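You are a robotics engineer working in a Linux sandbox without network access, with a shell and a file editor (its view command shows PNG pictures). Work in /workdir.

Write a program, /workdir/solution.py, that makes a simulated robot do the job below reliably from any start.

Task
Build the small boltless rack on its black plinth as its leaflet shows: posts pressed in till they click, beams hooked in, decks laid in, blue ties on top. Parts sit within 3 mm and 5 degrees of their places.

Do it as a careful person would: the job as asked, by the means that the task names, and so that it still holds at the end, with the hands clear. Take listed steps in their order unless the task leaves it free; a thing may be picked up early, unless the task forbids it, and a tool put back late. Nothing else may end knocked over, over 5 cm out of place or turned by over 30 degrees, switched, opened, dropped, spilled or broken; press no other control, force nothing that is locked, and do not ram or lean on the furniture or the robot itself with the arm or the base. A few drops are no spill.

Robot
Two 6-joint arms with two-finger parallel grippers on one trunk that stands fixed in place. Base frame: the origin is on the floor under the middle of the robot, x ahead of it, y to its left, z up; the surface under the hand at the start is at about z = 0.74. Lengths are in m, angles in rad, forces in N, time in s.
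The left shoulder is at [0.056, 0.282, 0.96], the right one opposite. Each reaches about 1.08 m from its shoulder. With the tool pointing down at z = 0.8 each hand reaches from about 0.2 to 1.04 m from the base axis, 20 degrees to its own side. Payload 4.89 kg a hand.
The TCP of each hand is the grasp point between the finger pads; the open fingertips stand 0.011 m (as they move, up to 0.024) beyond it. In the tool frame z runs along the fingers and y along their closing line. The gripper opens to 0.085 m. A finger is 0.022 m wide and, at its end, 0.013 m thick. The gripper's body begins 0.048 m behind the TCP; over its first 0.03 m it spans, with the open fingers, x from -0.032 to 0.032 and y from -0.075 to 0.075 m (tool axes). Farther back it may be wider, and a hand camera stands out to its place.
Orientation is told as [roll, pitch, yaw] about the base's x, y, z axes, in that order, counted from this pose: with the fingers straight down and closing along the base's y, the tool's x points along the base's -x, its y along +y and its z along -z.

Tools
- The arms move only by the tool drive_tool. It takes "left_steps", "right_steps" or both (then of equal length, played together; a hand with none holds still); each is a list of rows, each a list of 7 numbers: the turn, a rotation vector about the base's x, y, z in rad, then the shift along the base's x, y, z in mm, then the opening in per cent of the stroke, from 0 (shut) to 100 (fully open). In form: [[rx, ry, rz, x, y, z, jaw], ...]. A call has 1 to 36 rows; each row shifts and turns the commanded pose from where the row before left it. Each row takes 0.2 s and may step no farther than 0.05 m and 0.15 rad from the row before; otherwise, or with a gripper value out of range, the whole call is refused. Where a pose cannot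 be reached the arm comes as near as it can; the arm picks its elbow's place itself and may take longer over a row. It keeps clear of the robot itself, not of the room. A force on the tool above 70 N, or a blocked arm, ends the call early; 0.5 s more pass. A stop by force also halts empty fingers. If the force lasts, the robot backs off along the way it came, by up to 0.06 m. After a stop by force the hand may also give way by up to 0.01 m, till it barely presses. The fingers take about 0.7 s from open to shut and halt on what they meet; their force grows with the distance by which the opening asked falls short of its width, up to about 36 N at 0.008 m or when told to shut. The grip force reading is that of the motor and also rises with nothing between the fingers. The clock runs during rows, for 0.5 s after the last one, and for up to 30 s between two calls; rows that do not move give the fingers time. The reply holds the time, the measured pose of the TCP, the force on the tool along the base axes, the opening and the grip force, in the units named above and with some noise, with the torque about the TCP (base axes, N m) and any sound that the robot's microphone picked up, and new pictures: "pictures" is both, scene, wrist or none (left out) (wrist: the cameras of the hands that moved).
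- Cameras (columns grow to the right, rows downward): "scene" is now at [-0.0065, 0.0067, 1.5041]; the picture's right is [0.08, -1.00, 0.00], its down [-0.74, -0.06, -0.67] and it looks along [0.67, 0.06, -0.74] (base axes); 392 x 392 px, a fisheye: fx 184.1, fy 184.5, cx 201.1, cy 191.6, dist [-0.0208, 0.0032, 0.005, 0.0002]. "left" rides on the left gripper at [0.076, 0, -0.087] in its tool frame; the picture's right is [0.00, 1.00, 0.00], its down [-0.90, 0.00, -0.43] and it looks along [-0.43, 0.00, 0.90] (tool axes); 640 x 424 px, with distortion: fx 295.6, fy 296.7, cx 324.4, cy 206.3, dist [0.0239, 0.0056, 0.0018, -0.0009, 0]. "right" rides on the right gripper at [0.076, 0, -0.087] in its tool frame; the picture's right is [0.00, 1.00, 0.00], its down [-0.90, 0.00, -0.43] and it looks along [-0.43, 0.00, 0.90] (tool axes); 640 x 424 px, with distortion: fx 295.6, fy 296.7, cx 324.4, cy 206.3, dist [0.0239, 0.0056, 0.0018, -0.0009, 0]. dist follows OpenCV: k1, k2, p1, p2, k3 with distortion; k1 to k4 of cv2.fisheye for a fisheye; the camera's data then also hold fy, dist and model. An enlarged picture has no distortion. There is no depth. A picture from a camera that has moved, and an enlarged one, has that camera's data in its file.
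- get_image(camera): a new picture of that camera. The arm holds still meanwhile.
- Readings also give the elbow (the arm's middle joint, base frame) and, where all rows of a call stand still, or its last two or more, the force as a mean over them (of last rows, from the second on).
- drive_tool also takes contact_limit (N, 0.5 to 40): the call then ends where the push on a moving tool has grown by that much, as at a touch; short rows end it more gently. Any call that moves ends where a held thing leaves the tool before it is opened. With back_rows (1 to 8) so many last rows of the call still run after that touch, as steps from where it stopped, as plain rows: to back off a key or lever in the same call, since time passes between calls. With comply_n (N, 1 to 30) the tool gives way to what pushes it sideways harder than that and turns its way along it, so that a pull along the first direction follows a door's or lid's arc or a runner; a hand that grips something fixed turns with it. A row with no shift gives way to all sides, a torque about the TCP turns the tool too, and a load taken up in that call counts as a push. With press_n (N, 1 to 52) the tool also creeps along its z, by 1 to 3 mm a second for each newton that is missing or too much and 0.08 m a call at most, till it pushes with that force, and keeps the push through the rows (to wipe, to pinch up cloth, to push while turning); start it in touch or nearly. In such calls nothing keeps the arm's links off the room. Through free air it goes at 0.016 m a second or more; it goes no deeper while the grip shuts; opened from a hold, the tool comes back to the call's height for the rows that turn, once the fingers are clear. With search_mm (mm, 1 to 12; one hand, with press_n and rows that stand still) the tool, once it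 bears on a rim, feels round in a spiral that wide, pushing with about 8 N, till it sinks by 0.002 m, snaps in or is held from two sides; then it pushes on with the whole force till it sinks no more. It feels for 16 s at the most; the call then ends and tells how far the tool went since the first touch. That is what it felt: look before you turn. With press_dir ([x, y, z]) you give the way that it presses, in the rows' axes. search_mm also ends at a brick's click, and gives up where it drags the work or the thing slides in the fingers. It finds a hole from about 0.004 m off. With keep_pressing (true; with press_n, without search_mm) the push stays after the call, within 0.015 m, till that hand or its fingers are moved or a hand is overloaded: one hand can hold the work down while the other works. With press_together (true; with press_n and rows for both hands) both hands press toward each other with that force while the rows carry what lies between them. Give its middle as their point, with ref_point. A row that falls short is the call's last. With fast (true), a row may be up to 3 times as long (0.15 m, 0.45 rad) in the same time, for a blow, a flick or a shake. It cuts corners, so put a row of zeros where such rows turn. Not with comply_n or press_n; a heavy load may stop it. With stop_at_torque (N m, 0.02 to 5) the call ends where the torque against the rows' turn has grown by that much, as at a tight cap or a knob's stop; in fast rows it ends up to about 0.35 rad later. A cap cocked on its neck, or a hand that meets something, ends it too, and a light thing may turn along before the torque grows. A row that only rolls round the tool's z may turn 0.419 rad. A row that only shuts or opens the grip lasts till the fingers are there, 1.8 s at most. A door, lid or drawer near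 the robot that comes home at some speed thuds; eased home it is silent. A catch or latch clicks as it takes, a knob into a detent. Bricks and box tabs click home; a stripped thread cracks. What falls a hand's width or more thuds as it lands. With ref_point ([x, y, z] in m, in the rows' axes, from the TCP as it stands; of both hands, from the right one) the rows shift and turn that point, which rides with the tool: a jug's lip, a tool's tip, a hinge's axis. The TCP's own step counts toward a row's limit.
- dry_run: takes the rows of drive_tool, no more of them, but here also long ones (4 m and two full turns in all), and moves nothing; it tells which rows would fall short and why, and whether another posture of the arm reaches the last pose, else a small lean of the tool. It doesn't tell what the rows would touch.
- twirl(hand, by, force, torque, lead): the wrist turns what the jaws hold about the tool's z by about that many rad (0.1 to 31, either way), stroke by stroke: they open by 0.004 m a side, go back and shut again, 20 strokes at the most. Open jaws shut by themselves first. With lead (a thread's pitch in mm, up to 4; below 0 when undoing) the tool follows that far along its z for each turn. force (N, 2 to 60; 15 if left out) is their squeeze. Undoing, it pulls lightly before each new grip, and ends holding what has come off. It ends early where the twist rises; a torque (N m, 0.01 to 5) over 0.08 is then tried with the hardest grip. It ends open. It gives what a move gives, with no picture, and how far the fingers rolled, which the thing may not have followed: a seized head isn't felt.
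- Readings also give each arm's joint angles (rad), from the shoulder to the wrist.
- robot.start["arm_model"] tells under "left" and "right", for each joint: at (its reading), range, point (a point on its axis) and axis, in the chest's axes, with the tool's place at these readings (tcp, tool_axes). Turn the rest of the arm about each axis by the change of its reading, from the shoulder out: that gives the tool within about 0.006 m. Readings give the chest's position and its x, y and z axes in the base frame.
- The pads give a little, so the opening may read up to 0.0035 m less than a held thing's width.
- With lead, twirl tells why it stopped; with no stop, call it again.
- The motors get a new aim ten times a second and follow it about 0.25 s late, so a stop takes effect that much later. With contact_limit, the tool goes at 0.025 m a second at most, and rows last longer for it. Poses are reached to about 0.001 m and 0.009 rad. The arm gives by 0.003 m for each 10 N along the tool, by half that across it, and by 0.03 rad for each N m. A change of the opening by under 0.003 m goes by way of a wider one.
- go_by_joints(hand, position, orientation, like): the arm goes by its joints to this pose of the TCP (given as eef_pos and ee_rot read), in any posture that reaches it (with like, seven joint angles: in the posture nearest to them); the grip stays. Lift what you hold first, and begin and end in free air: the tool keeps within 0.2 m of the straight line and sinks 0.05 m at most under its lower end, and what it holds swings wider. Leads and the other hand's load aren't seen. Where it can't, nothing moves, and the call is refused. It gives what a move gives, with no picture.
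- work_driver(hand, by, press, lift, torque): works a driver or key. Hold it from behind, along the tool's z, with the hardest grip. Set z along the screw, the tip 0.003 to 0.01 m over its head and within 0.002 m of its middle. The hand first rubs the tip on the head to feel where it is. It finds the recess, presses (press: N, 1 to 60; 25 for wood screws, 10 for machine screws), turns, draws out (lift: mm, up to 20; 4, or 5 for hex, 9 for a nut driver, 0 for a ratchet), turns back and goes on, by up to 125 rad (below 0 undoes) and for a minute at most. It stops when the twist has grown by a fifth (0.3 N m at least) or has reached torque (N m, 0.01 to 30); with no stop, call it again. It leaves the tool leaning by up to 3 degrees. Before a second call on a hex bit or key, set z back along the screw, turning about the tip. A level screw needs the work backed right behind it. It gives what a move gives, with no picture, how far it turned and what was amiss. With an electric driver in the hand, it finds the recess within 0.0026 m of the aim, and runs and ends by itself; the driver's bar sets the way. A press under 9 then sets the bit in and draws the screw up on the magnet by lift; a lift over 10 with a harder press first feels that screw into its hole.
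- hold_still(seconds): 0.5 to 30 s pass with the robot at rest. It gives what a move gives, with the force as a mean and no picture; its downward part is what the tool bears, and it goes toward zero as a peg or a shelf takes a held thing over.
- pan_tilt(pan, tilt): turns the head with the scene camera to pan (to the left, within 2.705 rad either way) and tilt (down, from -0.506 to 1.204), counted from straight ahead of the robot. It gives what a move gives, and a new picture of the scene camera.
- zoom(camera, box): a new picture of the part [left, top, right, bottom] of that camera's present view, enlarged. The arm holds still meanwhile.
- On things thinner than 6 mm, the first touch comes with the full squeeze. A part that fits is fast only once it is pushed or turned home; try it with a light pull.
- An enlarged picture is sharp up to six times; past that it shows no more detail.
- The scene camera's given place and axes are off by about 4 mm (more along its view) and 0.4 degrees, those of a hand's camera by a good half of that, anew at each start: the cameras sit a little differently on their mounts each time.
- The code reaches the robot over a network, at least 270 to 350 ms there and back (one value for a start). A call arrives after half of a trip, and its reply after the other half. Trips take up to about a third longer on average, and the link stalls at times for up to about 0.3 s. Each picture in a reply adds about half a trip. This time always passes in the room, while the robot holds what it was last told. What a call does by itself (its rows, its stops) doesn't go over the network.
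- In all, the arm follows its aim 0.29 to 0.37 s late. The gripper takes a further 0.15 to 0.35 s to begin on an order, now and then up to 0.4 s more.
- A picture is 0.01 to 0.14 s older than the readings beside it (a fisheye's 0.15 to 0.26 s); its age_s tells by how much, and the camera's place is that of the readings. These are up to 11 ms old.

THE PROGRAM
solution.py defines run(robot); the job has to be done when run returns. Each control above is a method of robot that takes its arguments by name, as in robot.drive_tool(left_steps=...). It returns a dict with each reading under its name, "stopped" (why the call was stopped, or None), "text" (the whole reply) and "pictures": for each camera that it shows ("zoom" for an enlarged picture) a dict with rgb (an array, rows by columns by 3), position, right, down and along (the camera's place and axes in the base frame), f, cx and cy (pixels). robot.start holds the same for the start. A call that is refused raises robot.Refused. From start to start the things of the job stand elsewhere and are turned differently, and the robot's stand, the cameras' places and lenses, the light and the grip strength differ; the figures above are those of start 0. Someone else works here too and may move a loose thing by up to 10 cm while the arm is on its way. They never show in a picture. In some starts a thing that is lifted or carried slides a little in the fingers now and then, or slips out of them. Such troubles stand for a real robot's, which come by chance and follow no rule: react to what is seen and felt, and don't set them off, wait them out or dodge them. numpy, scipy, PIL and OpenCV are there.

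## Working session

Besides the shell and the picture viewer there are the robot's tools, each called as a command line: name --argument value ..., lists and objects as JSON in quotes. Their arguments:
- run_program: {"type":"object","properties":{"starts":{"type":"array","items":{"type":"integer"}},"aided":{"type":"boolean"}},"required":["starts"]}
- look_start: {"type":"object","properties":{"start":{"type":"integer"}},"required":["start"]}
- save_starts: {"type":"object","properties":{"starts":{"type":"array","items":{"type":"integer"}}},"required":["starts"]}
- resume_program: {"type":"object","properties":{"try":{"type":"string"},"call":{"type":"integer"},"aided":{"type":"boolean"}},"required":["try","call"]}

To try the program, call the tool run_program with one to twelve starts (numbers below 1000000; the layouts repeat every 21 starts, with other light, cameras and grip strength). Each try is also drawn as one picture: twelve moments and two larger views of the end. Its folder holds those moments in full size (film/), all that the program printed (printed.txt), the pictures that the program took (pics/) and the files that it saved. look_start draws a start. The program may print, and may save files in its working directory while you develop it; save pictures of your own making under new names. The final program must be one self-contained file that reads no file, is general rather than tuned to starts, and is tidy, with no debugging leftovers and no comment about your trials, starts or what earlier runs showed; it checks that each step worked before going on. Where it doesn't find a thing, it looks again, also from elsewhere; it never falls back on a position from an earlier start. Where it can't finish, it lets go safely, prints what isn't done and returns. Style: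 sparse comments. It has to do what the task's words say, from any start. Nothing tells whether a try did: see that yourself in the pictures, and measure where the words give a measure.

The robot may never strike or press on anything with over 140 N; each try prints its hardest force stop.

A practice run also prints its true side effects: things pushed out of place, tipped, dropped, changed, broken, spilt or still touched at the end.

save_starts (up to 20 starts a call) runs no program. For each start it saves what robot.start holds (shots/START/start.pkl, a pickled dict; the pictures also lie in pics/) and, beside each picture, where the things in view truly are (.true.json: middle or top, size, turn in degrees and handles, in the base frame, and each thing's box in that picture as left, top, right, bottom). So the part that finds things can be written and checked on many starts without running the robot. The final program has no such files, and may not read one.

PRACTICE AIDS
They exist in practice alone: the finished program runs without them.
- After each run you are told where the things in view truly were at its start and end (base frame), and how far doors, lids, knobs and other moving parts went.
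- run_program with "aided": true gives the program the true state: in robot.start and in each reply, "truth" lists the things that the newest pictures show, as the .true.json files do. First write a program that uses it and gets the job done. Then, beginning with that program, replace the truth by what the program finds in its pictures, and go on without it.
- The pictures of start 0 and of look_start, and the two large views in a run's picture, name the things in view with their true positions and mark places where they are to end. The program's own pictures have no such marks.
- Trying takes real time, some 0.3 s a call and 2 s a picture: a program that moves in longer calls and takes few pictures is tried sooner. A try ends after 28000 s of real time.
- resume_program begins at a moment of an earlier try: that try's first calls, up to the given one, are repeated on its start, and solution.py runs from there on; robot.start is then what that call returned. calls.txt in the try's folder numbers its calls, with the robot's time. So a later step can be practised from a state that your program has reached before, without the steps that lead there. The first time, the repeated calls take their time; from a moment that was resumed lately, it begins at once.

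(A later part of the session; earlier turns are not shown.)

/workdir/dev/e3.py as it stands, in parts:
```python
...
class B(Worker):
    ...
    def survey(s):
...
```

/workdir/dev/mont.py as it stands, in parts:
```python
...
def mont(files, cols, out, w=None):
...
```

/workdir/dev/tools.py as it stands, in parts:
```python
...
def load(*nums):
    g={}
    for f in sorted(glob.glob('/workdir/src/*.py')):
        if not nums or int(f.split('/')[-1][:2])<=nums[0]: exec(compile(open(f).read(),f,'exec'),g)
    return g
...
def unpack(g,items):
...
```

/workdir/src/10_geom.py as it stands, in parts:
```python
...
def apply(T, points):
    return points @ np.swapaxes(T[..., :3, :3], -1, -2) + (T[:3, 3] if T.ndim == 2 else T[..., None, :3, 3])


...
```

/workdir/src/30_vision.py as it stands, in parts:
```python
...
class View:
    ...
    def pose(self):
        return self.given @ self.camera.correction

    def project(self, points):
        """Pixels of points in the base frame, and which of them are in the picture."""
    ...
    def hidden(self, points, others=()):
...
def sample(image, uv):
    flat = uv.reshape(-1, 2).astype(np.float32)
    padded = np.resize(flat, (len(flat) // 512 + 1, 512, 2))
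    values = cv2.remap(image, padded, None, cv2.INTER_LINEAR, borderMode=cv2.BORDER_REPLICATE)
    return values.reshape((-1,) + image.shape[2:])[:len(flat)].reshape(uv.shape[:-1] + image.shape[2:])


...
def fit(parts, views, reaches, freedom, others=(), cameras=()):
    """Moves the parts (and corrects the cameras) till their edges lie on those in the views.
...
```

```bash
cd /workdir; cat src/50_grasps.py src/60_robot.py src/75_moves.py
```

```text
# ---------------------------------------------------------------- grasps and places

JAW_ROOM = 13 * MM
BACK_OFF = 40 * MM
LIFT = 28 * MM
HALF_TURN = pose(rotation=turn(np.pi * Z))


class Grasps:
    """All the ways to hold one kind of part: tool poses in its frame, widths, costs."""

    def __init__(self, kind, families):
        found = []
        for closing, width, straight, points, angles, family_cost in families:
            shut = hand_balls((width + 1) * MM)
            for (point, point_cost), angle, spin in itertools.product(points, angles, SIGNS):
                z = turn(closing * angle * DEG) @ straight
                R = np.c_[np.cross(spin * closing, z), spin * closing, z]
                for depth, depth_cost in ((11, 0), (7, 0.25), (3.5, 0.7)):
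                    G = pose(np.array(point) * MM + z * (depth * MM - fingertip(width * MM)), R)
                    shaken = shifted(G, 2.5 * MM * np.array([0 * z, z, R[:, 0], -R[:, 0]]))
                    if distance_to([(SHAPES[kind], np.eye(4))], apply(shaken, shut[:, :3]), shut[:, 3]).min() > 0:
                        found.append((G, width * MM, family_cost + point_cost + depth_cost))
        self.poses, self.widths, self.costs = (np.array(v) for v in zip(*found))


def spots(axis, base, offsets, scale):
    return [(np.array(base) + axis * s, (s / scale) ** 2) for s in offsets]


AROUND = range(-180, 180, 15)
UPRIGHT = (-55, -45, -36, -28, -20, -10, 0, 10, 20, 28, 36, 45, 55)
POST_SPOTS = [((0, 0, 188), 0), ((0, 0, 120), 0.3), ((0, 0, 50), 1.0), ((0, 0, 17), 1.2)]
GRASPS = {
    'post': Grasps('post', [(X, 16, -Z, POST_SPOTS, AROUND, 0), (Y, 20, -Z, POST_SPOTS, AROUND, 0.1)]),
    'beam': Grasps('beam', [(Y, 10, -Z, spots(X, (0, 0, 20), range(-66, 67, 22), 50), UPRIGHT, 0),
                            (Y, 10, Z, spots(X, (0, 0, 20), (-45, 0, 45), 90), (-30, 0, 30), 1),
                            *[(Z, 14, s * Y, spots(X, (0, 0, 20), (-50, -25, 0, 25, 50), 90), (-40, -20, 0, 20, 40), 1)
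                              for s in SIGNS]]),
    'deck': Grasps('deck', [(X, 4, -Z, spots(Y, (0, 0, 26), (-32, -16, 0, 16, 32), 30), UPRIGHT, 0)]),
    'tie': Grasps('tie', [(X, 22, -Z, spots(Y, (0, 0, 16), (-44, -22, 0, 22, 44), 35), UPRIGHT, 0),
                          (X, 22, Z, spots(Y, (0, 0, 14), (-25, 0, 25), 60), (-30, 0, 30), 1),
                          *[(Z, 9, s * X, spots(Y, (0, 0, 16.5), (-20, 0, 20), 60), (-30, 0, 30), 1) for s in SIGNS]]),
}


class Slot:
    """A part's place in the plinth's frame (y away from the robot) and its way in, as offsets in mm."""

    def __init__(self, name, kind, place, way):
        self.name, self.kind = name, kind
        self.pose, self.way = pose(np.array(place) * MM), np.array(way) * MM


def rack_steps():
    """The leaflet's steps in order; within a step the far side comes first."""
    ends, rows = (('left', -1), ('right', 1)), (('far', 1), ('near', -1))
    steps = [[Slot(f'{row} {end} post', 'post', (sx * SOCKET_X, sy * SOCKET_Y, PLINTH_TOP), [(0, 0, 32)])
              for end, sx in ends] for row, sy in rows]
    for tier, top, drop in zip(('lower', 'upper'), POCKET_TOPS, (66, 20)):
        steps += [[Slot(f'{tier} {row} beam', 'beam', (0, sy * SOCKET_Y, PLINTH_TOP + top - 13), [(0, -23, 22), (0, 0, 22)])]
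                  for row, sy in rows]
        steps.append([Slot(f'{tier} deck', 'deck', (0, 0, PLINTH_TOP + top + 6), [(0, 0, drop)])])
    return steps + [[Slot(f'{end} tie', 'tie', (sx * SOCKET_X, 0, PLINTH_TOP + 193), [(0, 0, 21)]) for end, sx in ends]]


def rate(side, grasps, way, solids, zones):
    """The cost of each grasp for letting go or taking hold at way[0] and carrying along the rest of the way."""
    at = way[0] @ grasps.poses
    poses = np.array([at, shifted(at, -BACK_OFF / 2 * at[:, :3, 2]), shifted(at, -BACK_OFF * at[:, :3, 2])] +
                     [T @ grasps.poses for T in way[1:]])
    spare = linkage(side, poses.reshape(-1, 4, 4))[0].reshape(len(poses), -1).min(0)
    bulk = hand_balls(0)[:7]
    above = (apply(at, bulk[:, :3])[..., 2] - bulk[:, 3]).min(1) - CLUTTER_Z
    gaps = np.where((spare > 3 * MM) & (above > -0.02), FAR, -1)
    for width, (i, T) in itertools.product(np.unique(grasps.widths), enumerate(poses)):
        left = np.flatnonzero((gaps > MM) & (grasps.widths == width))
        if len(left):
            body = Body(side, width + JAW_ROOM * (i < 3))
            gaps[left] = np.minimum(gaps[left], body.room(T[left], solids)[:, 0])
            above[left] = np.minimum(above[left], distance_to(zones, apply(T[left], bulk[:, :3]), bulk[:, 3]))
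    cost = (2 * np.clip(1 - spare / 0.025, 0, 1) ** 2 + 3 * np.clip(1 - gaps / 0.011, 0, 1) ** 2 +
            np.clip(1 - above / 0.01, 0, 6) + 1 + at[:, 2, 2] + 0.15 * (1 + at[:, 0, 0]))
    return np.where(gaps > MM, cost, np.inf)


def best_rates(side, grasps, choices, solids, zones):
    """For each grasp the least cost over the choices (way, extra cost), and the way that has it."""
    costs = np.full((len(choices), len(grasps.costs)), np.inf)
    for i, (way, extra) in enumerate(choices):
        if np.min(costs + grasps.costs) + 2.5 > extra:
            costs[i] = rate(side, grasps, way, solids, zones) + extra
    return costs.min(0), [choices[i][0] for i in costs.argmin(0)]


def ways_out(part):
    """Ways to lift a part; a slim one may also turn a little about its length as the fingers shut."""
    twists = [0]
    if part.kind in ('post', 'beam') and part.pose[2, 2] > 0.99:
        twists += [s * a for a in (8, 16, 26) for s in SIGNS]
    axis, about = (Z, part.middle) if part.kind == 'post' else (part.pose[:3, 0], apply(part.pose, 20 * MM * Z))
    poses = [turned(part.pose, axis * a * DEG, about) for a in twists]
    return [([T, shifted(T, LIFT * Z)], abs(a) * 0.35) for T, a in zip(poses, twists)]


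def ways_in(slot, plinth):
    """Ways into a slot, from the seat backwards; a beam at the end of the reach may go in leaning."""
    ways = []
    for lean, flip in itertools.product((0, 4, 8, 12) if slot.kind == 'beam' else (0,), (np.eye(4), HALF_TURN)):
        seat = slot.pose @ turned(np.eye(4), X * lean * DEG, 8 * MM * Z) @ flip
        ways.append(([plinth @ shifted(seat, by) for by in (0 * Z, *slot.way[::-1])], lean * 0.3))
    return ways


def zones_around(plinth):
    """Where the leaflet and the wall stand behind the plinth."""
    return [(BACKDROP, plinth)]


BACKDROP = Shape([box((-110, 380), (150, 400), (0, 110)), box((-110, 380), (185, 400), (0, 280)),
                  box(2400, (340, 500), (0, 1200))], 1e3)


# ---------------------------------------------------------------- the robot

STROKE = 0.085


class Trouble(Exception):
    """A step did not go as planned."""


class Arm:
    def __init__(self, rig, name):
        self.rig, self.name, self.side = rig, name, 1 if name == 'left' else -1
        self.camera = Camera(0.0025, 0.004)
        self.wide = View(rig.reply['pictures'][name], self.camera)
        self.bias = np.zeros((2, 3))
        self.learn_bias(rig.reply['pictures'][name], 1)
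        self.aim, self.opening = self.tool, STROKE
        self.load = self.held = None

    def reading(self, what):
        return np.array(self.rig.reply[f'{self.name}_{what}'])

    @property
    def tool(self):
        R = Rotation.from_euler('xyz', self.reading('ee_rot')).as_matrix() @ TOOL_DOWN
        return pose(self.reading('eef_pos') + self.bias[0], turn(self.bias[1]) @ R)

    @property
    def width(self):
        return float(np.clip(self.reading('grip_width'), 0, STROKE))

    @property
    def force(self):
        known = f'{self.name}_mean force' in self.rig.reply
        return self.reading('mean force' if known else 'contact_force')

    @property
    def body(self):
        return Body(self.side, self.width, self.load and (self.load.shape, self.held))

    def learn_bias(self, picture, share):
        """Ties the readings to the frame in which the pictures are given."""
        seen, read = given_pose(picture) @ inverse(CAMERA_IN_TOOL), self.tool
        self.bias += share * np.array([seen[:3, 3] - read[:3, 3], turn_of(seen[:3, :3] @ read[:3, :3].T)])

    def send(self, steps, still=0, **options):
        """Plays rows of (turn, shift); gives the reason if they were cut short."""
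        rows = [[*map(float, s[:3]), *map(float, s[3:] / MM), 100 * self.opening / STROKE]
                for s in [*steps, *np.zeros((still, 6))]]
        self.rig.heard = ''
        for i in range(0, len(rows), 36):
            self.rig.call('drive_tool', **{f'{self.name}_steps': rows[i:i + 36]}, **options)
            if self.load:
                self.load.pose = self.tool @ self.held
            if self.rig.reply['stopped']:
                self.aim = self.tool
                return self.rig.reply['stopped']
        return None

    def follow(self, poses, **options):
        steps = [np.r_[turn_of(B[:3, :3] @ A[:3, :3].T), B[:3, 3] - A[:3, 3]] for A, B in zip([self.aim, *poses], poses)]
        self.aim = poses[-1]
        return self.send(steps, **options)

    def slide(self, goal, step=8 * MM, **options):
        return self.follow(between(self.aim, goal, step), **options)

    def trim(self, point, tolerance=0.5 * MM):
        """Takes out what the arm is off its aim, judged at a point given in the tool frame."""
        for _ in range(4):
            tool = self.tool
            spin = turn_of(self.aim[:3, :3] @ tool[:3, :3].T)
            shift = apply(self.aim, point) - apply(tool, point)
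            if np.linalg.norm(shift) > 0.012 or np.linalg.norm(spin) > 0.06:
                self.aim = tool
                raise Trouble(f'the {self.name} arm fell short of its aim')
            if np.linalg.norm(shift) < tolerance and np.linalg.norm(spin) < 8 * tolerance:
                return
            self.send([0.7 * np.r_[spin, self.aim[:3, 3] - tool[:3, 3]]], still=2)

    def set_jaws(self, opening):
        self.opening = float(np.clip(opening, 0, STROKE))
        self.send([], still=2)

    def look(self):
        self.send([], still=1, pictures='wrist')
        picture = self.rig.reply['pictures'][self.name]
        self.learn_bias(picture, 0.6)
        return self.rig.view(picture, self)


class Rig:
    """The robot with its newest readings."""

    def __init__(self, robot):
        self.robot, self.reply, self.heard = robot, robot.start, ''
        self.arms = [Arm(self, name) for name in HANDS]
        self.head = Camera(0.005, 0.007)
        self.scene = self.view(robot.start['pictures']['scene'])

    def call(self, tool, **arguments):
        try:
            reply = getattr(self.robot, tool)(**arguments)
        except self.robot.Refused as refusal:
            raise Trouble(f'{tool} was refused: {refusal}') from None
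        if 'left_eef_pos' in reply:
            self.reply = reply
        self.heard += ' '.join(line for line in reply['text'].split('\n') if 'heard' in line)
        return reply

    def other(self, arm):
        return self.arms[arm is self.arms[0]]

    def view(self, picture, owner=None):
        """Wraps a picture together with the parts of the robot that may block it."""
        screens = [(hand_outline(arm.width), arm.tool) for arm in self.arms]
        balls = [Body(arm.side, arm.width).balls(arm.tool) for arm in self.arms if arm is not owner]
        balls = np.concatenate([b[b[:, 3] > 0.015] for b in balls])
        return View(picture, owner.camera if owner else self.head, screens, balls)

    def turn_head(self, target):
        sight = target - self.scene.pose[:3, 3]
        reply = self.call('pan_tilt', pan=float(heading(sight)), tilt=float(np.arccos(np.hypot(*unit(sight)[:2]))))
        self.scene = self.view(reply['pictures']['scene'])
        return self.scene

    def zoom(self, points, owner=None):
        """An enlarged picture round the points, from the head or from a hand; None if they are out of its sight."""
        wide = copy.copy(self.scene if owner is None else owner.wide)
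        if owner:
            wide.given = owner.tool @ CAMERA_IN_TOOL
        uv, inside = wide.project(points)
        if inside.mean() < 0.5:
            return None
        low, high = uv[inside].min(0), uv[inside].max(0)
        half = wide.size / 2 * np.clip(np.max((high - low) / wide.size), 1 / 6, 0.8)
        centre = np.clip((low + high) / 2, half, wide.size - half)
        frame = [int(v) for v in np.r_[centre - half, centre + half]]
        return self.view(self.call('zoom', camera=owner.name if owner else 'scene', box=frame)['pictures']['zoom'], owner)


# ---------------------------------------------------------------- moving about and looking

PARKED_EYE = np.array([0.50, 0.46, 1.17])
UNSEEN = Shape([box(1600, (-450, 400), (0, 235))], 1e3)


def corners(low, high):
    return np.array(list(itertools.product(*zip(low, high))))


def camera_poses(eye, target, rolls):
    """Tool poses that put the camera at the eye, with the target well clear of the fingers in the picture."""
    along = unit(target - eye)
    right = unit(np.cross(Z, along * [1, 1, 0] + 1e-4 * X))
    C = pose(eye, np.c_[right, np.cross(along, right), along])
    return C @ pose(rotation=turn(np.outer(rolls, Z)) @ turn(-9 * DEG * X)) @ inverse(CAMERA_IN_TOOL)


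class Worker:
    """Moves the arms among the things that are known."""

    def __init__(self, robot):
        self.rig = Rig(robot)
        self.rng = np.random.default_rng(0)
        self.rack, self.built, self.loose, self.unseen = None, [], [], True

    def rack_solids(self, slots):
        return [(SHAPES['plinth'], self.rack.pose)] + [(SHAPES[s.kind], self.rack.pose @ s.pose) for s in slots]

    def solids(self, arm):
        other = self.rig.other(arm)
        return ([p.solid for p in self.loose if p is not arm.load] + (self.rack_solids(self.built) if self.rack else []) +
                [other.body.balls(other.tool) + [0, 0, 0, 0.004]])

    @property
    def zones(self):
        if self.rack is None:
            return [(UNSEEN, flat_pose(0.9, 0, TABLE_Z, -90 * DEG))]
        return [(BACKDROP, self.rack.pose)] + [(UNSEEN, self.rack.pose)] * self.unseen

    def travel(self, arm, goal):
        path = find_path(arm.body, arm.aim, goal, self.solids(arm), self.zones, self.rng)
        if path is None:
            raise Trouble(f'no free way for the {arm.name} arm')
        stop = arm.follow(path, still=1)
        if stop:
            raise Trouble(f'the {arm.name} arm was stopped: {stop}')

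    def park(self, arm):
        """Draws the arm back to where it is out of the way and its camera watches the rack."""
        target = (self.rack.pose[:3, 3] if self.rack else np.array([0.85, 0, TABLE_Z])) + 0.1 * Z
        goal = camera_poses(PARKED_EYE * [1, arm.side, 1], target, [0])[0]
        if gap(arm.aim, goal)[0] > 0.02 or gap(arm.aim, goal)[1] > 0.1:
            self.travel(arm, goal)
        if arm.opening < STROKE and not arm.load:
            arm.set_jaws(STROKE)

    def look_from(self, arm, eye, target):
        """A picture of the target from the eye, or from as near to it as the arm gets."""
        home = PARKED_EYE * [1, arm.side, 1] + 0.05 * Z
        for share in np.arange(0, 1, 0.1):
            poses = camera_poses(eye + share * (home - eye), target, np.arange(-180, 180, 15) * DEG)
            room = arm.body.room(poses, self.solids(arm), self.zones)
            poses = poses[(room > [0.04, 0.02, 0.015]).all(1)]
            if len(poses):
                self.travel(arm, poses[np.argmin(poses[:, 2, 2] + 0.12 * poses[:, 0, 0])])
                return arm.look()
        return arm.look()
```

```bash
cd /workdir; cat dev/e3.py dev/e2.py dev/aid.py dev/tools.py dev/t3.py dev/t4.py dev/mk.sh dev/lay.py dev/mont.py
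```

```text
SURVEY={'left':[((-0.26,-0.22,0.46),(-0.24,-0.04,0.04)),((-0.06,-0.10,0.44),(-0.25,0.0,0.05))],
        'right':[((0.10,-0.24,0.46),(0.08,-0.08,0.0)),((0.33,-0.06,0.42),(0.10,-0.06,0.0))]}
class B(Worker):
    def note(s):
        for t in s.rig.reply.get('truth',[]): s.truth[t['name'],tuple(np.round(t['centre'],2))]=t
    def say(s,a,t):
        print('  ',t,s.rig.reply['time_s'],'F',a.force,'T',a.reading('torque'),'w',a.reading('grip_width'),'err',(a.tool-a.aim)[:3,3]*1000,s.rig.heard,s.rig.reply['stopped'] or '')
    def survey(s):
        rig=s.rig; s.truth={}; V=[]; s.log=[]
        for a in rig.arms: s.park(a)
        rig.turn_head(np.array([0.82,0,0.78])); s.note()
        for a in rig.arms: V.append(a.look()); s.note()
        parts=truth_parts(s.truth.values())
        s.rack=[p for p in parts if p.kind=='plinth'][0]; P=s.rack.pose; s.loose=[p for p in parts if p is not s.rack]
        V.append(rig.zoom(apply(P,corners((-0.42,-0.28,0),(-0.05,0.15,0.1)))))
        V.append(rig.zoom(apply(P,corners((-0.1,-0.3,0),(0.34,0.1,0)))))
        for a in rig.arms:
            for eye,tg in SURVEY[a.name]: V.append(s.look_from(a,apply(P,np.array(eye)),apply(P,np.array(tg))))
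            s.park(a)
        cams=[rig.head]+[a.camera for a in rig.arms]
        fit(parts,V,(10,8,6,4,3,2,2),level,cameras=cams)
        for c in cams: print(c.error*1000); c.settle()
        for p in parts: print(p.kind,p.middle*1000-np.array(p.truth['centre'])*1000,np.round(edge_support(p,V,parts),2))
        s.unseen=False
    def choose(s,slots):
        kind=slots[0].kind; gs=GRASPS[kind]; parts=[p for p in s.loose if p.kind==kind]; best=(np.inf,)
        rack=s.rack_solids(s.built)
        for a in s.rig.arms:
            Q={q:best_rates(a.side,gs,ways_in(q,s.rack.pose),rack+[p.solid for p in s.loose],s.zones) for q in slots}
            for p in parts:
                P=best_rates(a.side,gs,ways_out(p),rack+[r.solid for r in s.loose if r is not p],s.zones)
                for q in slots:
                    c=P[0]+Q[q][0]+gs.costs-(30*p.middle[0] if kind in('post','beam') else 0); i=c.argmin()
                    if c[i]<best[0]: best=(c[i],a,p,q,gs.poses[i],gs.widths[i],P[1][i],Q[q][1][i])
        return best[1:]
    def pick(s,a,p,G,w,way):
        s.park(s.rig.other(a)); a.set_jaws(w+JAW_ROOM)
        twist=inverse(p.pose)@way[0]; at=way[0]@G
        s.travel(a,shifted(at,-BACK_OFF*at[:3,2]))
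        v=a.look(); old=p.pose; others=[s.rack]+s.loose
        fit([p],[v],(6,4,2,2),lambda _:np.array([1e-4,1e-4,0.1,0.004,0.004,0.0003]),others=[o for o in others if o is not p])
        print('   prelook',pp(inverse(old)@p.pose),np.round(edge_support(p,[v],others),2))
        at=p.pose@twist@G
        a.slide(shifted(at,-0.035*at[:3,2])); a.slide(at,contact_limit=5,still=1); s.say(a,'at')
        a.trim(0*Z,0.7*MM)
        a.set_jaws(0); s.say(a,'shut')
        if abs(a.width-w)>0.0035: raise Trouble('missed')
        a.load,a.held=p,inverse(G)
        a.slide(shifted(a.aim,LIFT*Z),still=1); s.say(a,'lifted')
    def measure(s,a,p,tag):
        rig=s.rig; V=[a.look()]; pts=np.r_[apply(p.pose,p.shape.points),apply(s.rack.pose,corners((-0.13,-0.07,0.0),(0.13,0.07,0.04)) if p.kind=='post' else corners((-0.13,-0.07,0.1),(0.13,0.07,0.22)))]
        tr=rig.reply.get('truth',[])
        V+=[v for v in (rig.zoom(pts),rig.zoom(pts,rig.other(a))) if v]
        s.log.append((tag,[pack(v,rig) for v in V],a.tool,p.kind,p.pose,s.rack.pose,s.rack.shape.boxes,[(q.kind,q.pose) for q in s.loose if q is not p],tr))
        r0,p0=s.rack.pose,p.pose; others=[q for q in s.loose if q is not p]
        fit([s.rack,p],V,(6,4,3,2,1.5,1.5),lambda q:pinched(p,a.tool) if q is p else np.array([1e-4,1e-4,0.1,0.01,0.01,0.0005]),others,[v.camera for v in V])
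        print('   measure rack',pp(inverse(r0)@s.rack.pose),'part',pp(inverse(p0)@p.pose),[np.round(edge_support(q,[v],[s.rack]+s.loose),2).tolist() for q in(s.rack,p) for v in V])
        if a.load: a.held=inverse(a.tool)@p.pose
        for q in truth_parts(tr):
            for r in (p,s.rack):
                c=apply(r.pose,SHAPES[r.kind].middle)
                if q.kind==r.kind and np.linalg.norm(q.middle-c)<0.015: print('     truth',q.kind,(c-q.middle)*1000,q.truth['yaw'],q.truth['tilt'],q.truth['foot_top_z'])
    def place(s,a,p,slot,way):
        way=[inverse(s.rack.pose)@T for T in way]; goal=lambda T:s.rack.pose@T@inverse(a.held)
        s.travel(a,goal(way[-1]))
        s.measure(a,p,slot.name)
        a.slide(goal(way[-1]),still=2); a.trim(a.held[:3,3]); s.say(a,'hover')
        if len(way)>2:
            stop=a.slide(goal(way[1]),contact_limit=4,still=1); s.say(a,'in')
            a.trim(a.held[:3,3])
        for _ in range(3):
            stop=a.slide(shifted(goal(way[0]),-3*MM*Z),step=4*MM,contact_limit=4); s.say(a,'down'); heard=s.rig.heard
            a.send([],still=3); s.say(a,'rest'); print('     left',pp(inverse(way[0])@inverse(s.rack.pose)@p.pose))
            if (p.pose-s.rack.pose@way[0])[2,3]<0.0005: break
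        w=a.width; a.load=None; a.set_jaws(w+JAW_ROOM); s.say(a,'open')
        a.slide(shifted(a.aim,-BACK_OFF*a.aim[:3,2]),still=1); s.say(a,'back')
        p.pose=s.rack.pose@slot.pose
        v=a.look()
        for q in truth_parts(s.rig.reply['truth']):
            if q.kind=='plinth' or np.linalg.norm(q.middle-p.middle)<0.03: print('     end',q.kind,(q.middle-apply(s.rack.pose@(slot.pose if q.kind!='plinth' else np.eye(4)),SHAPES[q.kind].middle))*1000,q.truth)
        s.loose.remove(p); s.built.append(slot)
        s.rack.shape=Shape(np.r_[s.rack.shape.boxes,p.shape.boxes+np.r_[slot.pose[:3,3],slot.pose[:3,3],0]],4.0)
def run(robot):
    s=B(robot); s.survey()
    try:
        for step in rack_steps():
            for _ in step:
                t=time.time(); a,p,q,G,w,out,way=s.choose([q for q in step if q not in s.built])
                print(q.name,a.name,p.middle,'tool',pp(way[0]@G@pose(rotation=TOOL_DOWN)),'lean',np.degrees(np.arccos(min(1,way[0][2,2]))).round(),'plan %.1fs'%(time.time()-t))
                s.pick(a,p,G,w,out); s.place(a,p,q,way)
        for a in s.rig.arms: s.park(a)
    except Trouble as e: print('TROUBLE',e)
    finally: pickle.dump(s.log,open('log.pkl','wb'))

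SURVEY={'left':[((-0.26,-0.22,0.46),(-0.24,-0.04,0.04)),((-0.42,0.0,0.42),(-0.22,0.03,0.05)),((-0.06,-0.10,0.44),(-0.25,0.0,0.05))],
        'right':[((0.10,-0.24,0.46),(0.08,-0.08,0.0)),((0.33,-0.06,0.42),(0.10,-0.06,0.0))]}
def run(robot):
    w=Worker(robot); rig=w.rig; out=[]; truth={}
    def keep(v):
        if v is not None: out.append(pack(v,rig))
        for t in rig.reply.get('truth',[]): truth[t['name'],tuple(np.round(t['centre'],2))]=t
    keep(rig.scene)
    for a in rig.arms: keep(rig.view(robot.start['pictures'][a.name],a))
    for a in rig.arms: w.park(a)
    keep(rig.turn_head(np.array([0.82,0,0.78])))
    for a in rig.arms: keep(a.look())
    w.rack=[p for p in truth_parts(truth.values()) if p.kind=='plinth'][0]; P=w.rack.pose
    keep(rig.zoom(corners((0.6,-0.3,0.74),(1.0,0.2,0.74))))
    keep(rig.zoom(apply(P,corners((-0.42,-0.28,0),(-0.05,0.15,0.1)))))
    keep(rig.zoom(apply(P,corners((-0.1,-0.3,0),(0.34,0.1,0)))))
    for a in rig.arms:
        for eye,tg in SURVEY[a.name]:
            keep(w.look_from(a,apply(P,np.array(eye)),apply(P,np.array(tg))))
        w.park(a)
    pickle.dump((out,list(truth.values())),open('survey.pkl','wb'))

import pickle,time
np.set_printoptions(precision=2,suppress=True,linewidth=200)
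def pp(T): return '%s %s'%(np.round(T[:3,3]*1000,1),np.round(Rotation.from_matrix(T[:3,:3]).as_euler('xyz',degrees=True),1))
def truth_parts(things):
    out=[]
    for t in things:
        k=t['name'].split()[-1]
        if k in SHAPES:
            R=turn(Z*t['yaw']*DEG)@turn(X*t['tilt']*DEG*(t['tilt']>20))
            p=Part(k,pose(np.array(t['centre'])-R@SHAPES[k].middle,R)); p.truth=t
            if k=='plinth' and p.pose[0,1]<0: p.pose=p.pose@HALF_TURN
            out.append(p)
    return out
def pack(v,rig):
    who='scene' if v.camera is rig.head else [a.name for a in rig.arms if a.camera is v.camera][0]
    return dict(who=who,rgb=v.rgb.astype(np.uint8),given=v.given,focal=v.focal,centre=v.centre,lens=v.lens,fisheye=v.fisheye,balls=v.balls,hands=[(a.width,a.tool) for a in rig.arms],err=v.camera.error.copy())
import sys,pickle,glob,time
sys.path.insert(0,'/workdir/dev')
from mont import mont
from lay import layout
def load(*nums):
    g={}
    for f in sorted(glob.glob('/workdir/src/*.py')):
        if not nums or int(f.split('/')[-1][:2])<=nums[0]: exec(compile(open(f).read(),f,'exec'),g)
    return g
import numpy as np,cv2
np.set_printoptions(precision=3,suppress=True,linewidth=180)
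def overlay(g,view,parts,k=2,crop=None,gam=0.7):
    im=(255*(view.rgb[:,:,::-1]/255.)**gam).astype(np.uint8)
    im=cv2.resize(im,None,fx=k,fy=k,interpolation=cv2.INTER_CUBIC)
    for p in parts:
        pts,uv,n,o=g['visible_edges'](view,p.shape,p.pose,[q for q in parts if q is not p])
        for (u,v),oo in zip((uv+0.5)*k-0.5,o): cv2.circle(im,(int(u*16),int(v*16)),12,(0,255,0) if oo else (255,0,255),-1,cv2.LINE_AA,4)
    if crop: im=im[crop[1]*k:crop[3]*k,crop[0]*k:crop[2]*k]
    return im
def true_parts(g,things):
    out=[]
    for t in things:
        k=t['name'].split()[-1]
        if k in g['SHAPES']:
            T=g['flat_pose'](*t['centre'][:2],t['foot_top_z'][0],np.radians(t['yaw']))
            p=g['Part'](k,T); p.truth=t; out.append(p)
    return out
def ppose(T):
    from scipy.spatial.transform import Rotation
    return '%s %s'%(np.round(T[:3,3]*1000,2),np.round(Rotation.from_matrix(T[:3,:3]).as_euler('xyz',degrees=True),2))
def unpack(g,items):
    cams={'scene':g['Camera'](0.005,0.007),'left':g['Camera'](0.0025,0.004),'right':g['Camera'](0.0025,0.004)}; out=[]
    for d in items:
        v=object.__new__(g['View']); v.camera=cams[d['who']]; v.who=d['who']
        v.screens=[(g['hand_outline'](w),T) for w,T in d['hands']]; v.balls=d['balls']
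        v.given,v.focal,v.centre,v.lens,v.fisheye=d['given'],d['focal'],d['centre'],d['lens'],d['fisheye']
        v.rgb=d['rgb'].astype(np.float32); v.size=np.array(v.rgb.shape[1::-1]); v.slopes={}; v.colours=None
        v.camera.saved=d['err']; out.append(v)
    return out,cams
from tools import *
t=time.time(); g=load(50); globals().update(g); print('load',time.time()-t,{k:len(v.costs) for k,v in GRASPS.items()})
def desc(k,i):
    G=GRASPS[k].poses[i]; w=GRASPS[k].widths[i]; p=G[:3,3]+G[:3,2]*(fingertip(w)-0.009)
    return 'w%d p%s a%d'%(w*1000,np.round(p*1000).astype(int),np.degrees(np.arccos(-G[2,2])))
def lay_parts(s):
    parts=true_parts(g,layout(s))
    for p in parts:
        t=p.truth
        if t['tilt']>20:
            R=turn(Z*t['yaw']*DEG)@turn(X*t['tilt']*DEG); p.pose=pose(np.array(t['centre'])-R@p.shape.middle,R)
        if p.kind=='plinth' and p.pose[0,1]<0: p.pose=p.pose@HALF_TURN
    return parts
if __name__=='__main__':
  for s in map(int,sys.argv[1:]):
    t=time.time(); parts=lay_parts(s); pl=[p for p in parts if p.kind=='plinth'][0]; zones=zones_around(pl.pose); out=[]
    for step in rack_steps():
        for _ in step:
            k=step[0].kind; gs=GRASPS[k]; best=(np.inf,); P={};Q={}
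            loose=[p for p in parts if p.kind==k and not p.built]; slots=[q for q in step if q.part is None]
            if not loose: out.append('no '+k); continue
            for side in SIGNS:
                for p in loose: P[side,p]=best_rates(side,gs,ways_out(p),[(q.shape,q.pose) for q in parts if q is not p],zones)
                for q in slots: Q[side,q]=best_rates(side,gs,ways_in(q,pl.pose),[(r.shape,r.pose) for r in parts],zones)
                for p,q in itertools.product(loose,slots):
                    c=P[side,p][0]+Q[side,q][0]+gs.costs; i=c.argmin()
                    if c[i]<best[0]: best=(c[i],side,p,q,i)
            if best[0]<np.inf:
                c,side,p,q,i=best; w=Q[side,q][1][i][0]
                out.append('%s %s %.1f(%.1f,%.1f) %s lean%d tw%d'%(q.name,'RxL'[side+1],c,P[side,p][0][i],Q[side,q][0][i],desc(k,i),np.degrees(np.arccos(w[2,2]))+.5,np.degrees(gap(P[side,p][1][i][0],p.pose)[1])+.5))
            else:
                q=slots[0]; p=min(loose,key=lambda p:min(P[sd,p][0].min() for sd in SIGNS))
                out.append('%s NONE pick %s place %s'%(q.name,[[round(P[sd,pp][0].min(),1) for sd in (1,-1)] for pp in loose],[round(Q[sd,q][0].min(),1) for sd in (1,-1)]))
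            p.pose=pl.pose@q.pose; p.built=True; q.part=p
    print('==',s,'%.1fs'%(time.time()-t)); print('\n'.join('   '+o.replace('np.float64','') for o in out if len(sys.argv)<4 or 'NONE' in o or 'no' in o[:2] or float(o.split('(')[0].split()[-1])>3.5))
from tools import *
ims=[]
for s in range(21,42):
    S,tr=pickle.load(open(glob.glob(f'/workdir/runs/01[134]_start{s}/survey.pkl')[0],'rb'))
    i=S[int(sys.argv[1])]['rgb'][:,:,::-1].copy(); cv2.putText(i,str(s),(5,25),0,1,(0,255,255),2); ims.append(i)
mont(ims,int(sys.argv[2]),'/workdir/dev/m.png',int(sys.argv[3]))
#!/bin/bash
# usage: mk.sh [dev files]  -> solution.py
cd /workdir; cat src/*.py "$@" > solution.py; python3 -m pyflakes solution.py 2>/dev/null; python3 -c "compile(open('solution.py').read(),'s','exec')"; wc -l solution.py
import json,pickle
def layout(s):
    th={}
    for c in ['scene','left','right']:
        for t in json.load(open(f'/workdir/shots/{s}/pics/000_{c}.true.json'))['things']:
            th[(t['name'],tuple(t['centre']))]=t
    return list(th.values())
import sys, cv2, numpy as np
def mont(files, cols, out, w=None):
    ims=[cv2.imread(f) if isinstance(f,str) else f for f in files]
    if w: ims=[cv2.resize(i,(w,int(i.shape[0]*w/i.shape[1])),interpolation=cv2.INTER_AREA if w<i.shape[1] else cv2.INTER_CUBIC) for i in ims]
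    H=max(i.shape[0] for i in ims); W=max(i.shape[1] for i in ims)
    rows=(len(ims)+cols-1)//cols
    o=np.zeros((rows*H,cols*W,3),np.uint8)
    for k,i in enumerate(ims):
        o[(k//cols)*H:(k//cols)*H+i.shape[0],(k%cols)*W:(k%cols)*W+i.shape[1]]=i
    cv2.imwrite(out,o)
if __name__=='__main__':
    mont(sys.argv[4:],int(sys.argv[2]),sys.argv[1],int(sys.argv[3]) or None)
```

View /workdir/start0/pics/000_scene.png

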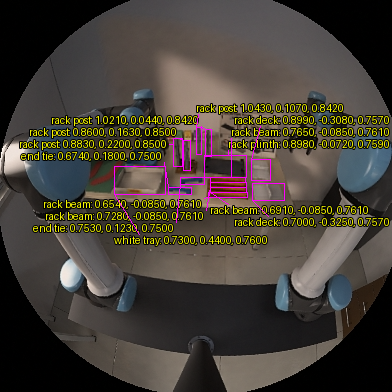

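```bash
cd /workdir/dev; cat > t7.py <<'E'
from tools import *
s=int(sys.argv[1])
S,tr=pickle.load(open(glob.glob(f'/workdir/runs/01[134]_start{s}/survey.pkl')[0],'rb'))
ims=[]
for k in map(int,sys.argv[4:]):
    i=S[k]['rgb'][:,:,::-1].copy(); cv2.putText(i,str(k),(5,25),0,1,(0,255,255),2); ims.append(i)
mont(ims,int(sys.argv[2]),'/workdir/dev/m.png',int(sys.argv[3]))
for t in tr: print(t)
E
python3 t7.py 29 3 560 4 5 6 7 8 9 11 12 13
```

```text
{'name': 'rack plinth', 'centre': [0.868, -0.056, 0.759], 'size': [0.26, 0.14, 0.038], 'yaw': -89.0, 'tilt': 0, 'foot_top_z': [0.74, 0.778]}
{'name': 'rack beam', 'centre': [0.623, -0.05, 0.753], 'size': [0.203, 0.01, 0.027], 'yaw': -94.0, 'tilt': 0, 'foot_top_z': [0.74, 0.767]}
{'name': 'rack beam', 'centre': [0.656, 0.154, 0.753], 'size': [0.203, 0.01, 0.027], 'yaw': -58.0, 'tilt': 0, 'foot_top_z': [0.74, 0.767]}
{'name': 'rack deck', 'centre': [0.711, -0.327, 0.757], 'size': [0.18, 0.114, 0.035], 'yaw': -114.0, 'tilt': 0, 'foot_top_z': [0.74, 0.775]}
{'name': 'rack beam', 'centre': [0.729, -0.085, 0.761], 'size': [0.203, 0.01, 0.027], 'yaw': -90.0, 'tilt': 0, 'foot_top_z': [0.748, 0.775]}
{'name': 'rack beam', 'centre': [0.766, -0.085, 0.761], 'size': [0.203, 0.01, 0.027], 'yaw': -90.0, 'tilt': 0, 'foot_top_z': [0.748, 0.775]}
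{'name': 'rack deck', 'centre': [0.908, -0.315, 0.757], 'size': [0.18, 0.114, 0.035], 'yaw': -88.0, 'tilt': 0, 'foot_top_z': [0.74, 0.775]}
{'name': 'end tie', 'centre': [0.783, 0.168, 0.75], 'size': [0.022, 0.13, 0.021], 'yaw': 179.0, 'tilt': 0, 'foot_top_z': [0.74, 0.761]}
{'name': 'end tie', 'centre': [0.74, 0.165, 0.75], 'size': [0.022, 0.13, 0.021], 'yaw': -2.0, 'tilt': 0, 'foot_top_z': [0.74, 0.761]}
{'name': 'rack post', 'centre': [1.057, 0.215, 0.75], 'size': [0.035, 0.02, 0.205], 'yaw': 102.0, 'tilt': 90, 'foot_top_z': [0.74, 0.76]}
{'name': 'rack post', 'centre': [0.995, 0.272, 0.842], 'size': [0.035, 0.02, 0.205], 'yaw': 80.0, 'tilt': 0, 'foot_top_z': [0.74, 0.945]}
{'name': 'rack post', 'centre': [0.861, 0.334, 0.782], 'size': [0.035, 0.02, 0.205], 'yaw': 91.0, 'tilt': 70, 'foot_top_z': [0.73, 0.833]}
{'name': 'rack post', 'centre': [0.743, 0.066, 0.842], 'size': [0.035, 0.02, 0.205], 'yaw': 81.0, 'tilt': 0, 'foot_top_z': [0.74, 0.945]}
{'name': 'white tray', 'centre': [0.73, 0.44, 0.76], 'size': [0.29, 0.185, 0.04], 'yaw': -90.0, 'tilt': 0, 'foot_top_z': [0.74, 0.78]}
{'name': 'blue tray', 'centre': [0.946, 0.483, 0.76], 'size': [0.21, 0.185, 0.04], 'yaw': -90.0, 'tilt': 0, 'foot_top_z': [0.74, 0.78]}
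{'name': 'counter rack leaflet', 'centre': [1.119, -0.215, 0.873], 'size': [0.42, 0.193, 0.265], 'yaw': -85.0, 'tilt': 0, 'foot_top_z': [0.74, 1.005]}
```

View /workdir/dev/m.png

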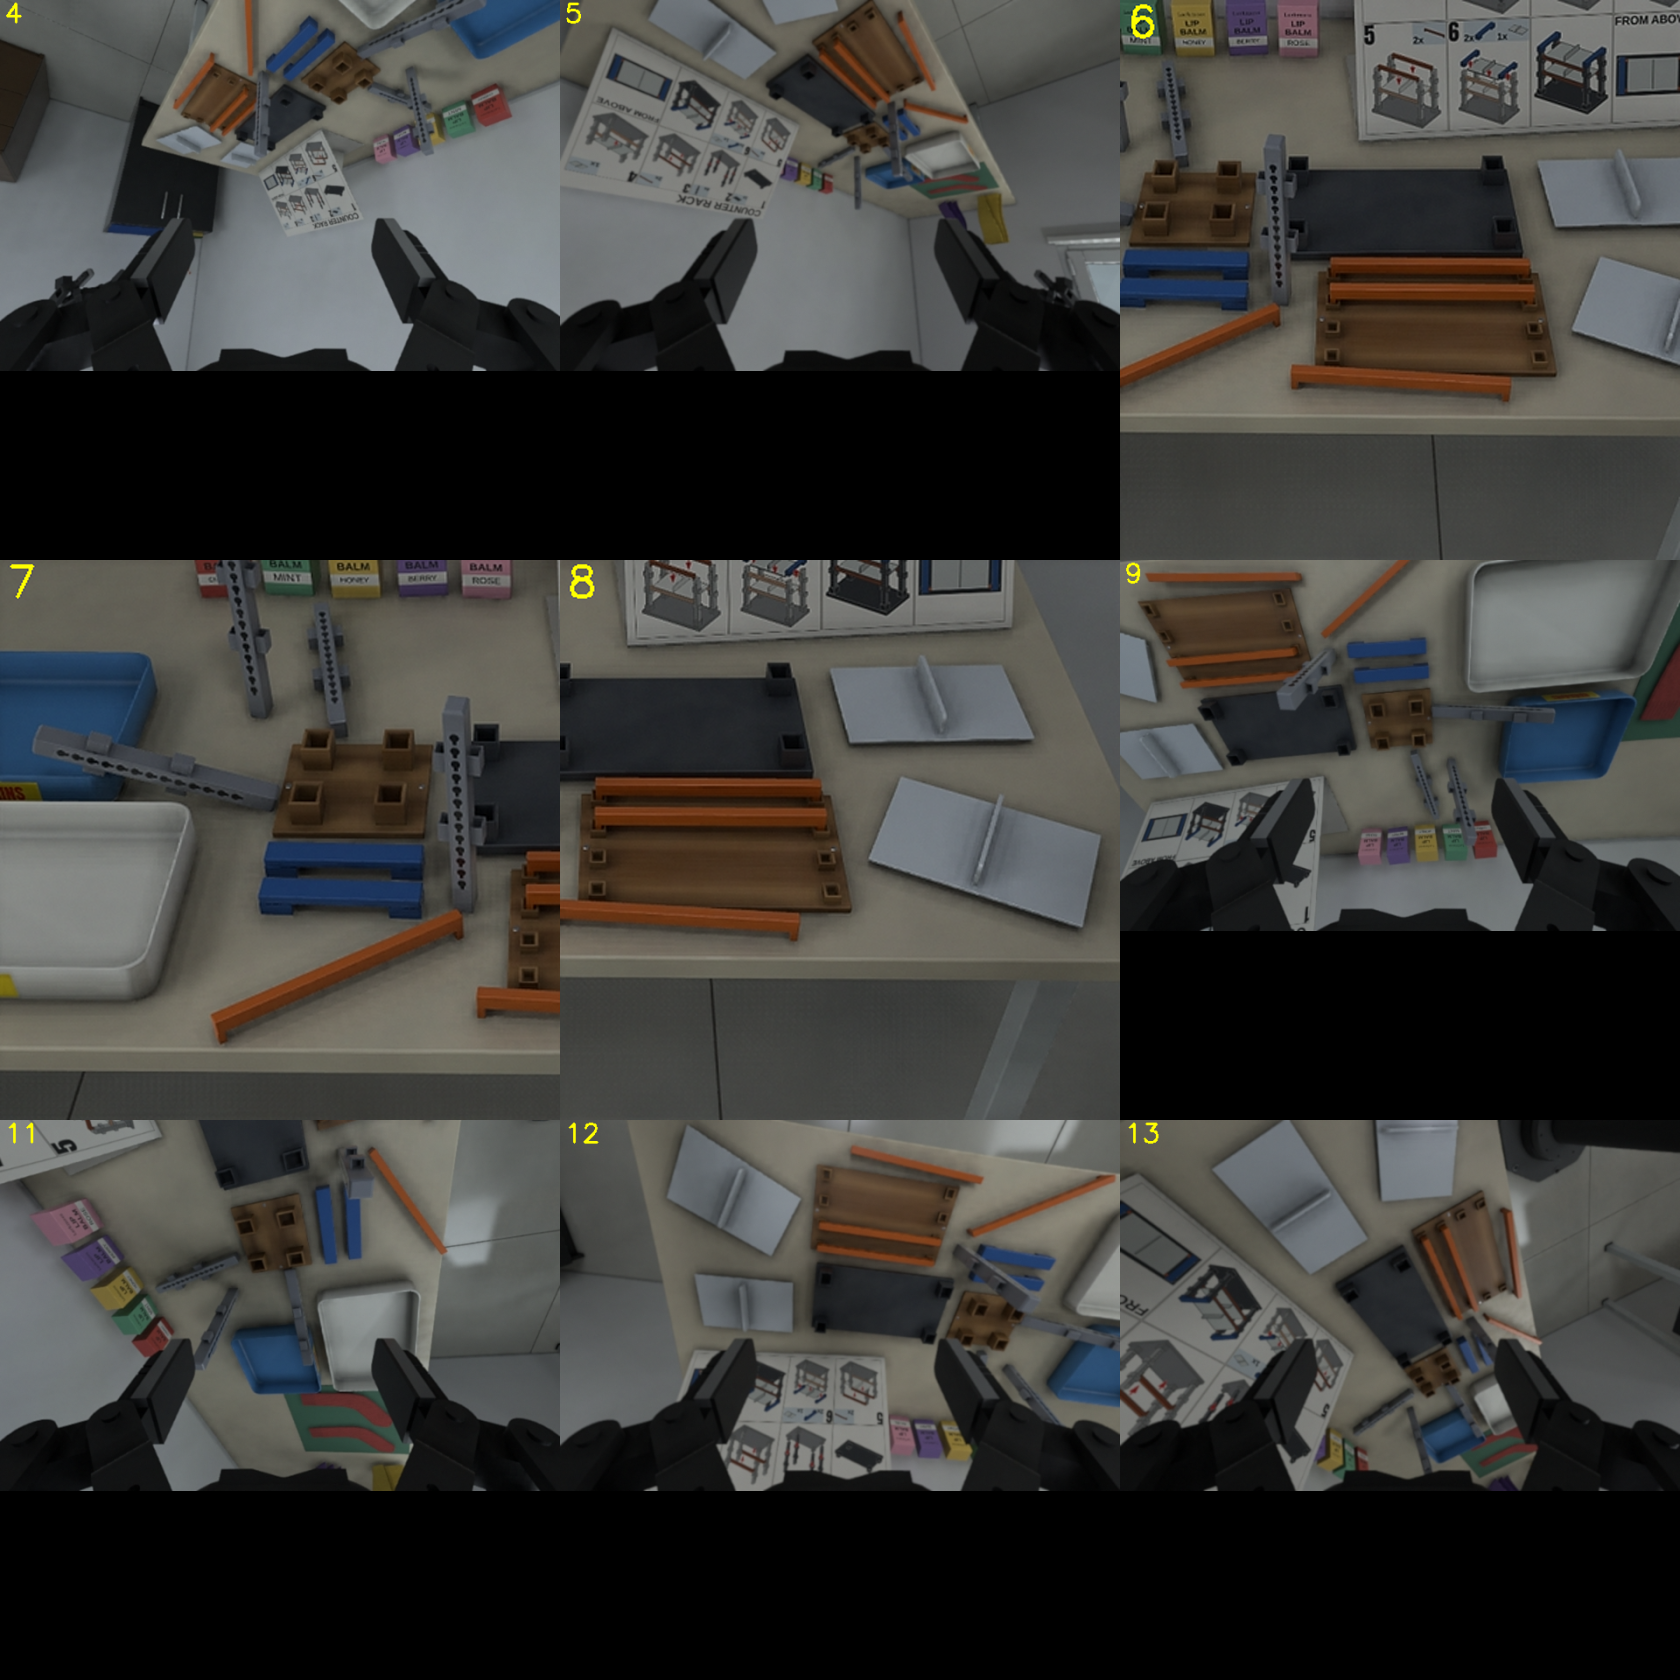

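```bash
cd /workdir/dev; cat >> tools.py <<'E'
def survey_data(g,s):
    S,tr=pickle.load(open(glob.glob(f'/workdir/runs/01[134]_start{s}/survey.pkl')[0],'rb'))
    V,cams=unpack(g,S); parts=[]
    for t in tr:
        k=t['name'].split()[-1]
        if k in g['SHAPES']:
            R=g['turn'](g['Z']*np.radians(t['yaw']))@g['turn'](g['X']*np.radians(t['tilt'])*(t['tilt']>20))
            p=g['Part'](k,g['pose'](np.array(t['centre'])-R@g['SHAPES'][k].middle,R)); p.truth=t
            if k=='plinth' and p.pose[0,1]<0: p.pose=p.pose@g['HALF_TURN']
            parts.append(p)
    return V,cams,parts,tr
E
cat > c1.py <<'E'
from tools import *
g=load(50); globals().update(g)
import matplotlib; matplotlib.use('Agg'); import matplotlib.pyplot as plt
res={}
for s in range(21,42):
    V,cams,parts,tr=survey_data(g,s)
    pl=[p for p in parts if p.kind=='plinth'][0]; P=pl.pose
    H=[v for v in V[9:]]
    fit(parts,H,(6,4,3),lambda p:np.array([1e-4,1e-4,.02,.0005,.0005,.0005]),cameras=[cams['left'],cams['right']])
    grid=apply(P,np.array([[x,y,0] for x in np.arange(-.4,.4,.01) for y in np.arange(-.25,.14,.01)]))
    line=[]
    for v in H+V[6:9]:
        uv,ok=v.project(grid); ok[ok]=~v.hidden(grid[ok],parts)
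        c=sample(cv2.GaussianBlur(v.rgb,(0,0),1),uv[ok]); L=np.log(c+4)
        ref=np.median(L,0); line.append(np.exp(ref).round().astype(int))
        if v.who=='scene': continue
        res.setdefault('ground',[]).append((L-ref)[::8])
        for p in parts:
            sh=p.shape; b=sh.boxes[0]; r=np.random.rand(40,3)*0.6+0.2; q=apply(p.pose,b[:3]+r*(b[3:6]-b[:3]))
            if p.kind in('plinth','deck'): q=apply(p.pose,b[:3]+(r*[1,1,0]+[0,0,1])*(b[3:6]-b[:3]))
            uv,ok=v.project(q); ok[ok]=~v.hidden(q[ok],[o for o in parts if o is not p])
            if ok.any(): res.setdefault(p.kind,[]).append(np.log(sample(cv2.GaussianBlur(v.rgb,(0,0),1),uv[ok])+4)-ref)
    print(s,*line)
fig,ax=plt.subplots(1,2,figsize=(16,8))
for k,c in res.items():
    c=np.concatenate(c); f=np.c_[c[:,0]-c[:,1],c[:,2]-c[:,1],c.mean(1)]
    print(k,np.percentile(f,[5,25,50,75,95],axis=0).T.round(2).tolist())
    f=f[np.random.choice(len(f),2500)]
    ax[0].plot(f[:,0],f[:,1],'.',ms=2,label=k); ax[1].plot(f[:,1]-f[:,0],f[:,2],'.',ms=2)
ax[0].legend(); plt.tight_layout(); plt.savefig('m.png',dpi=90)
E
python3 c1.py
```

```text
Traceback (most recent call last):
  File "/workdir/dev/c1.py", line 3, in <module>
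    import matplotlib; matplotlib.use('Agg'); import matplotlib.pyplot as plt
    ^^^^^^^^^^^^^^^^^
ModuleNotFoundError: No module named 'matplotlib'
```

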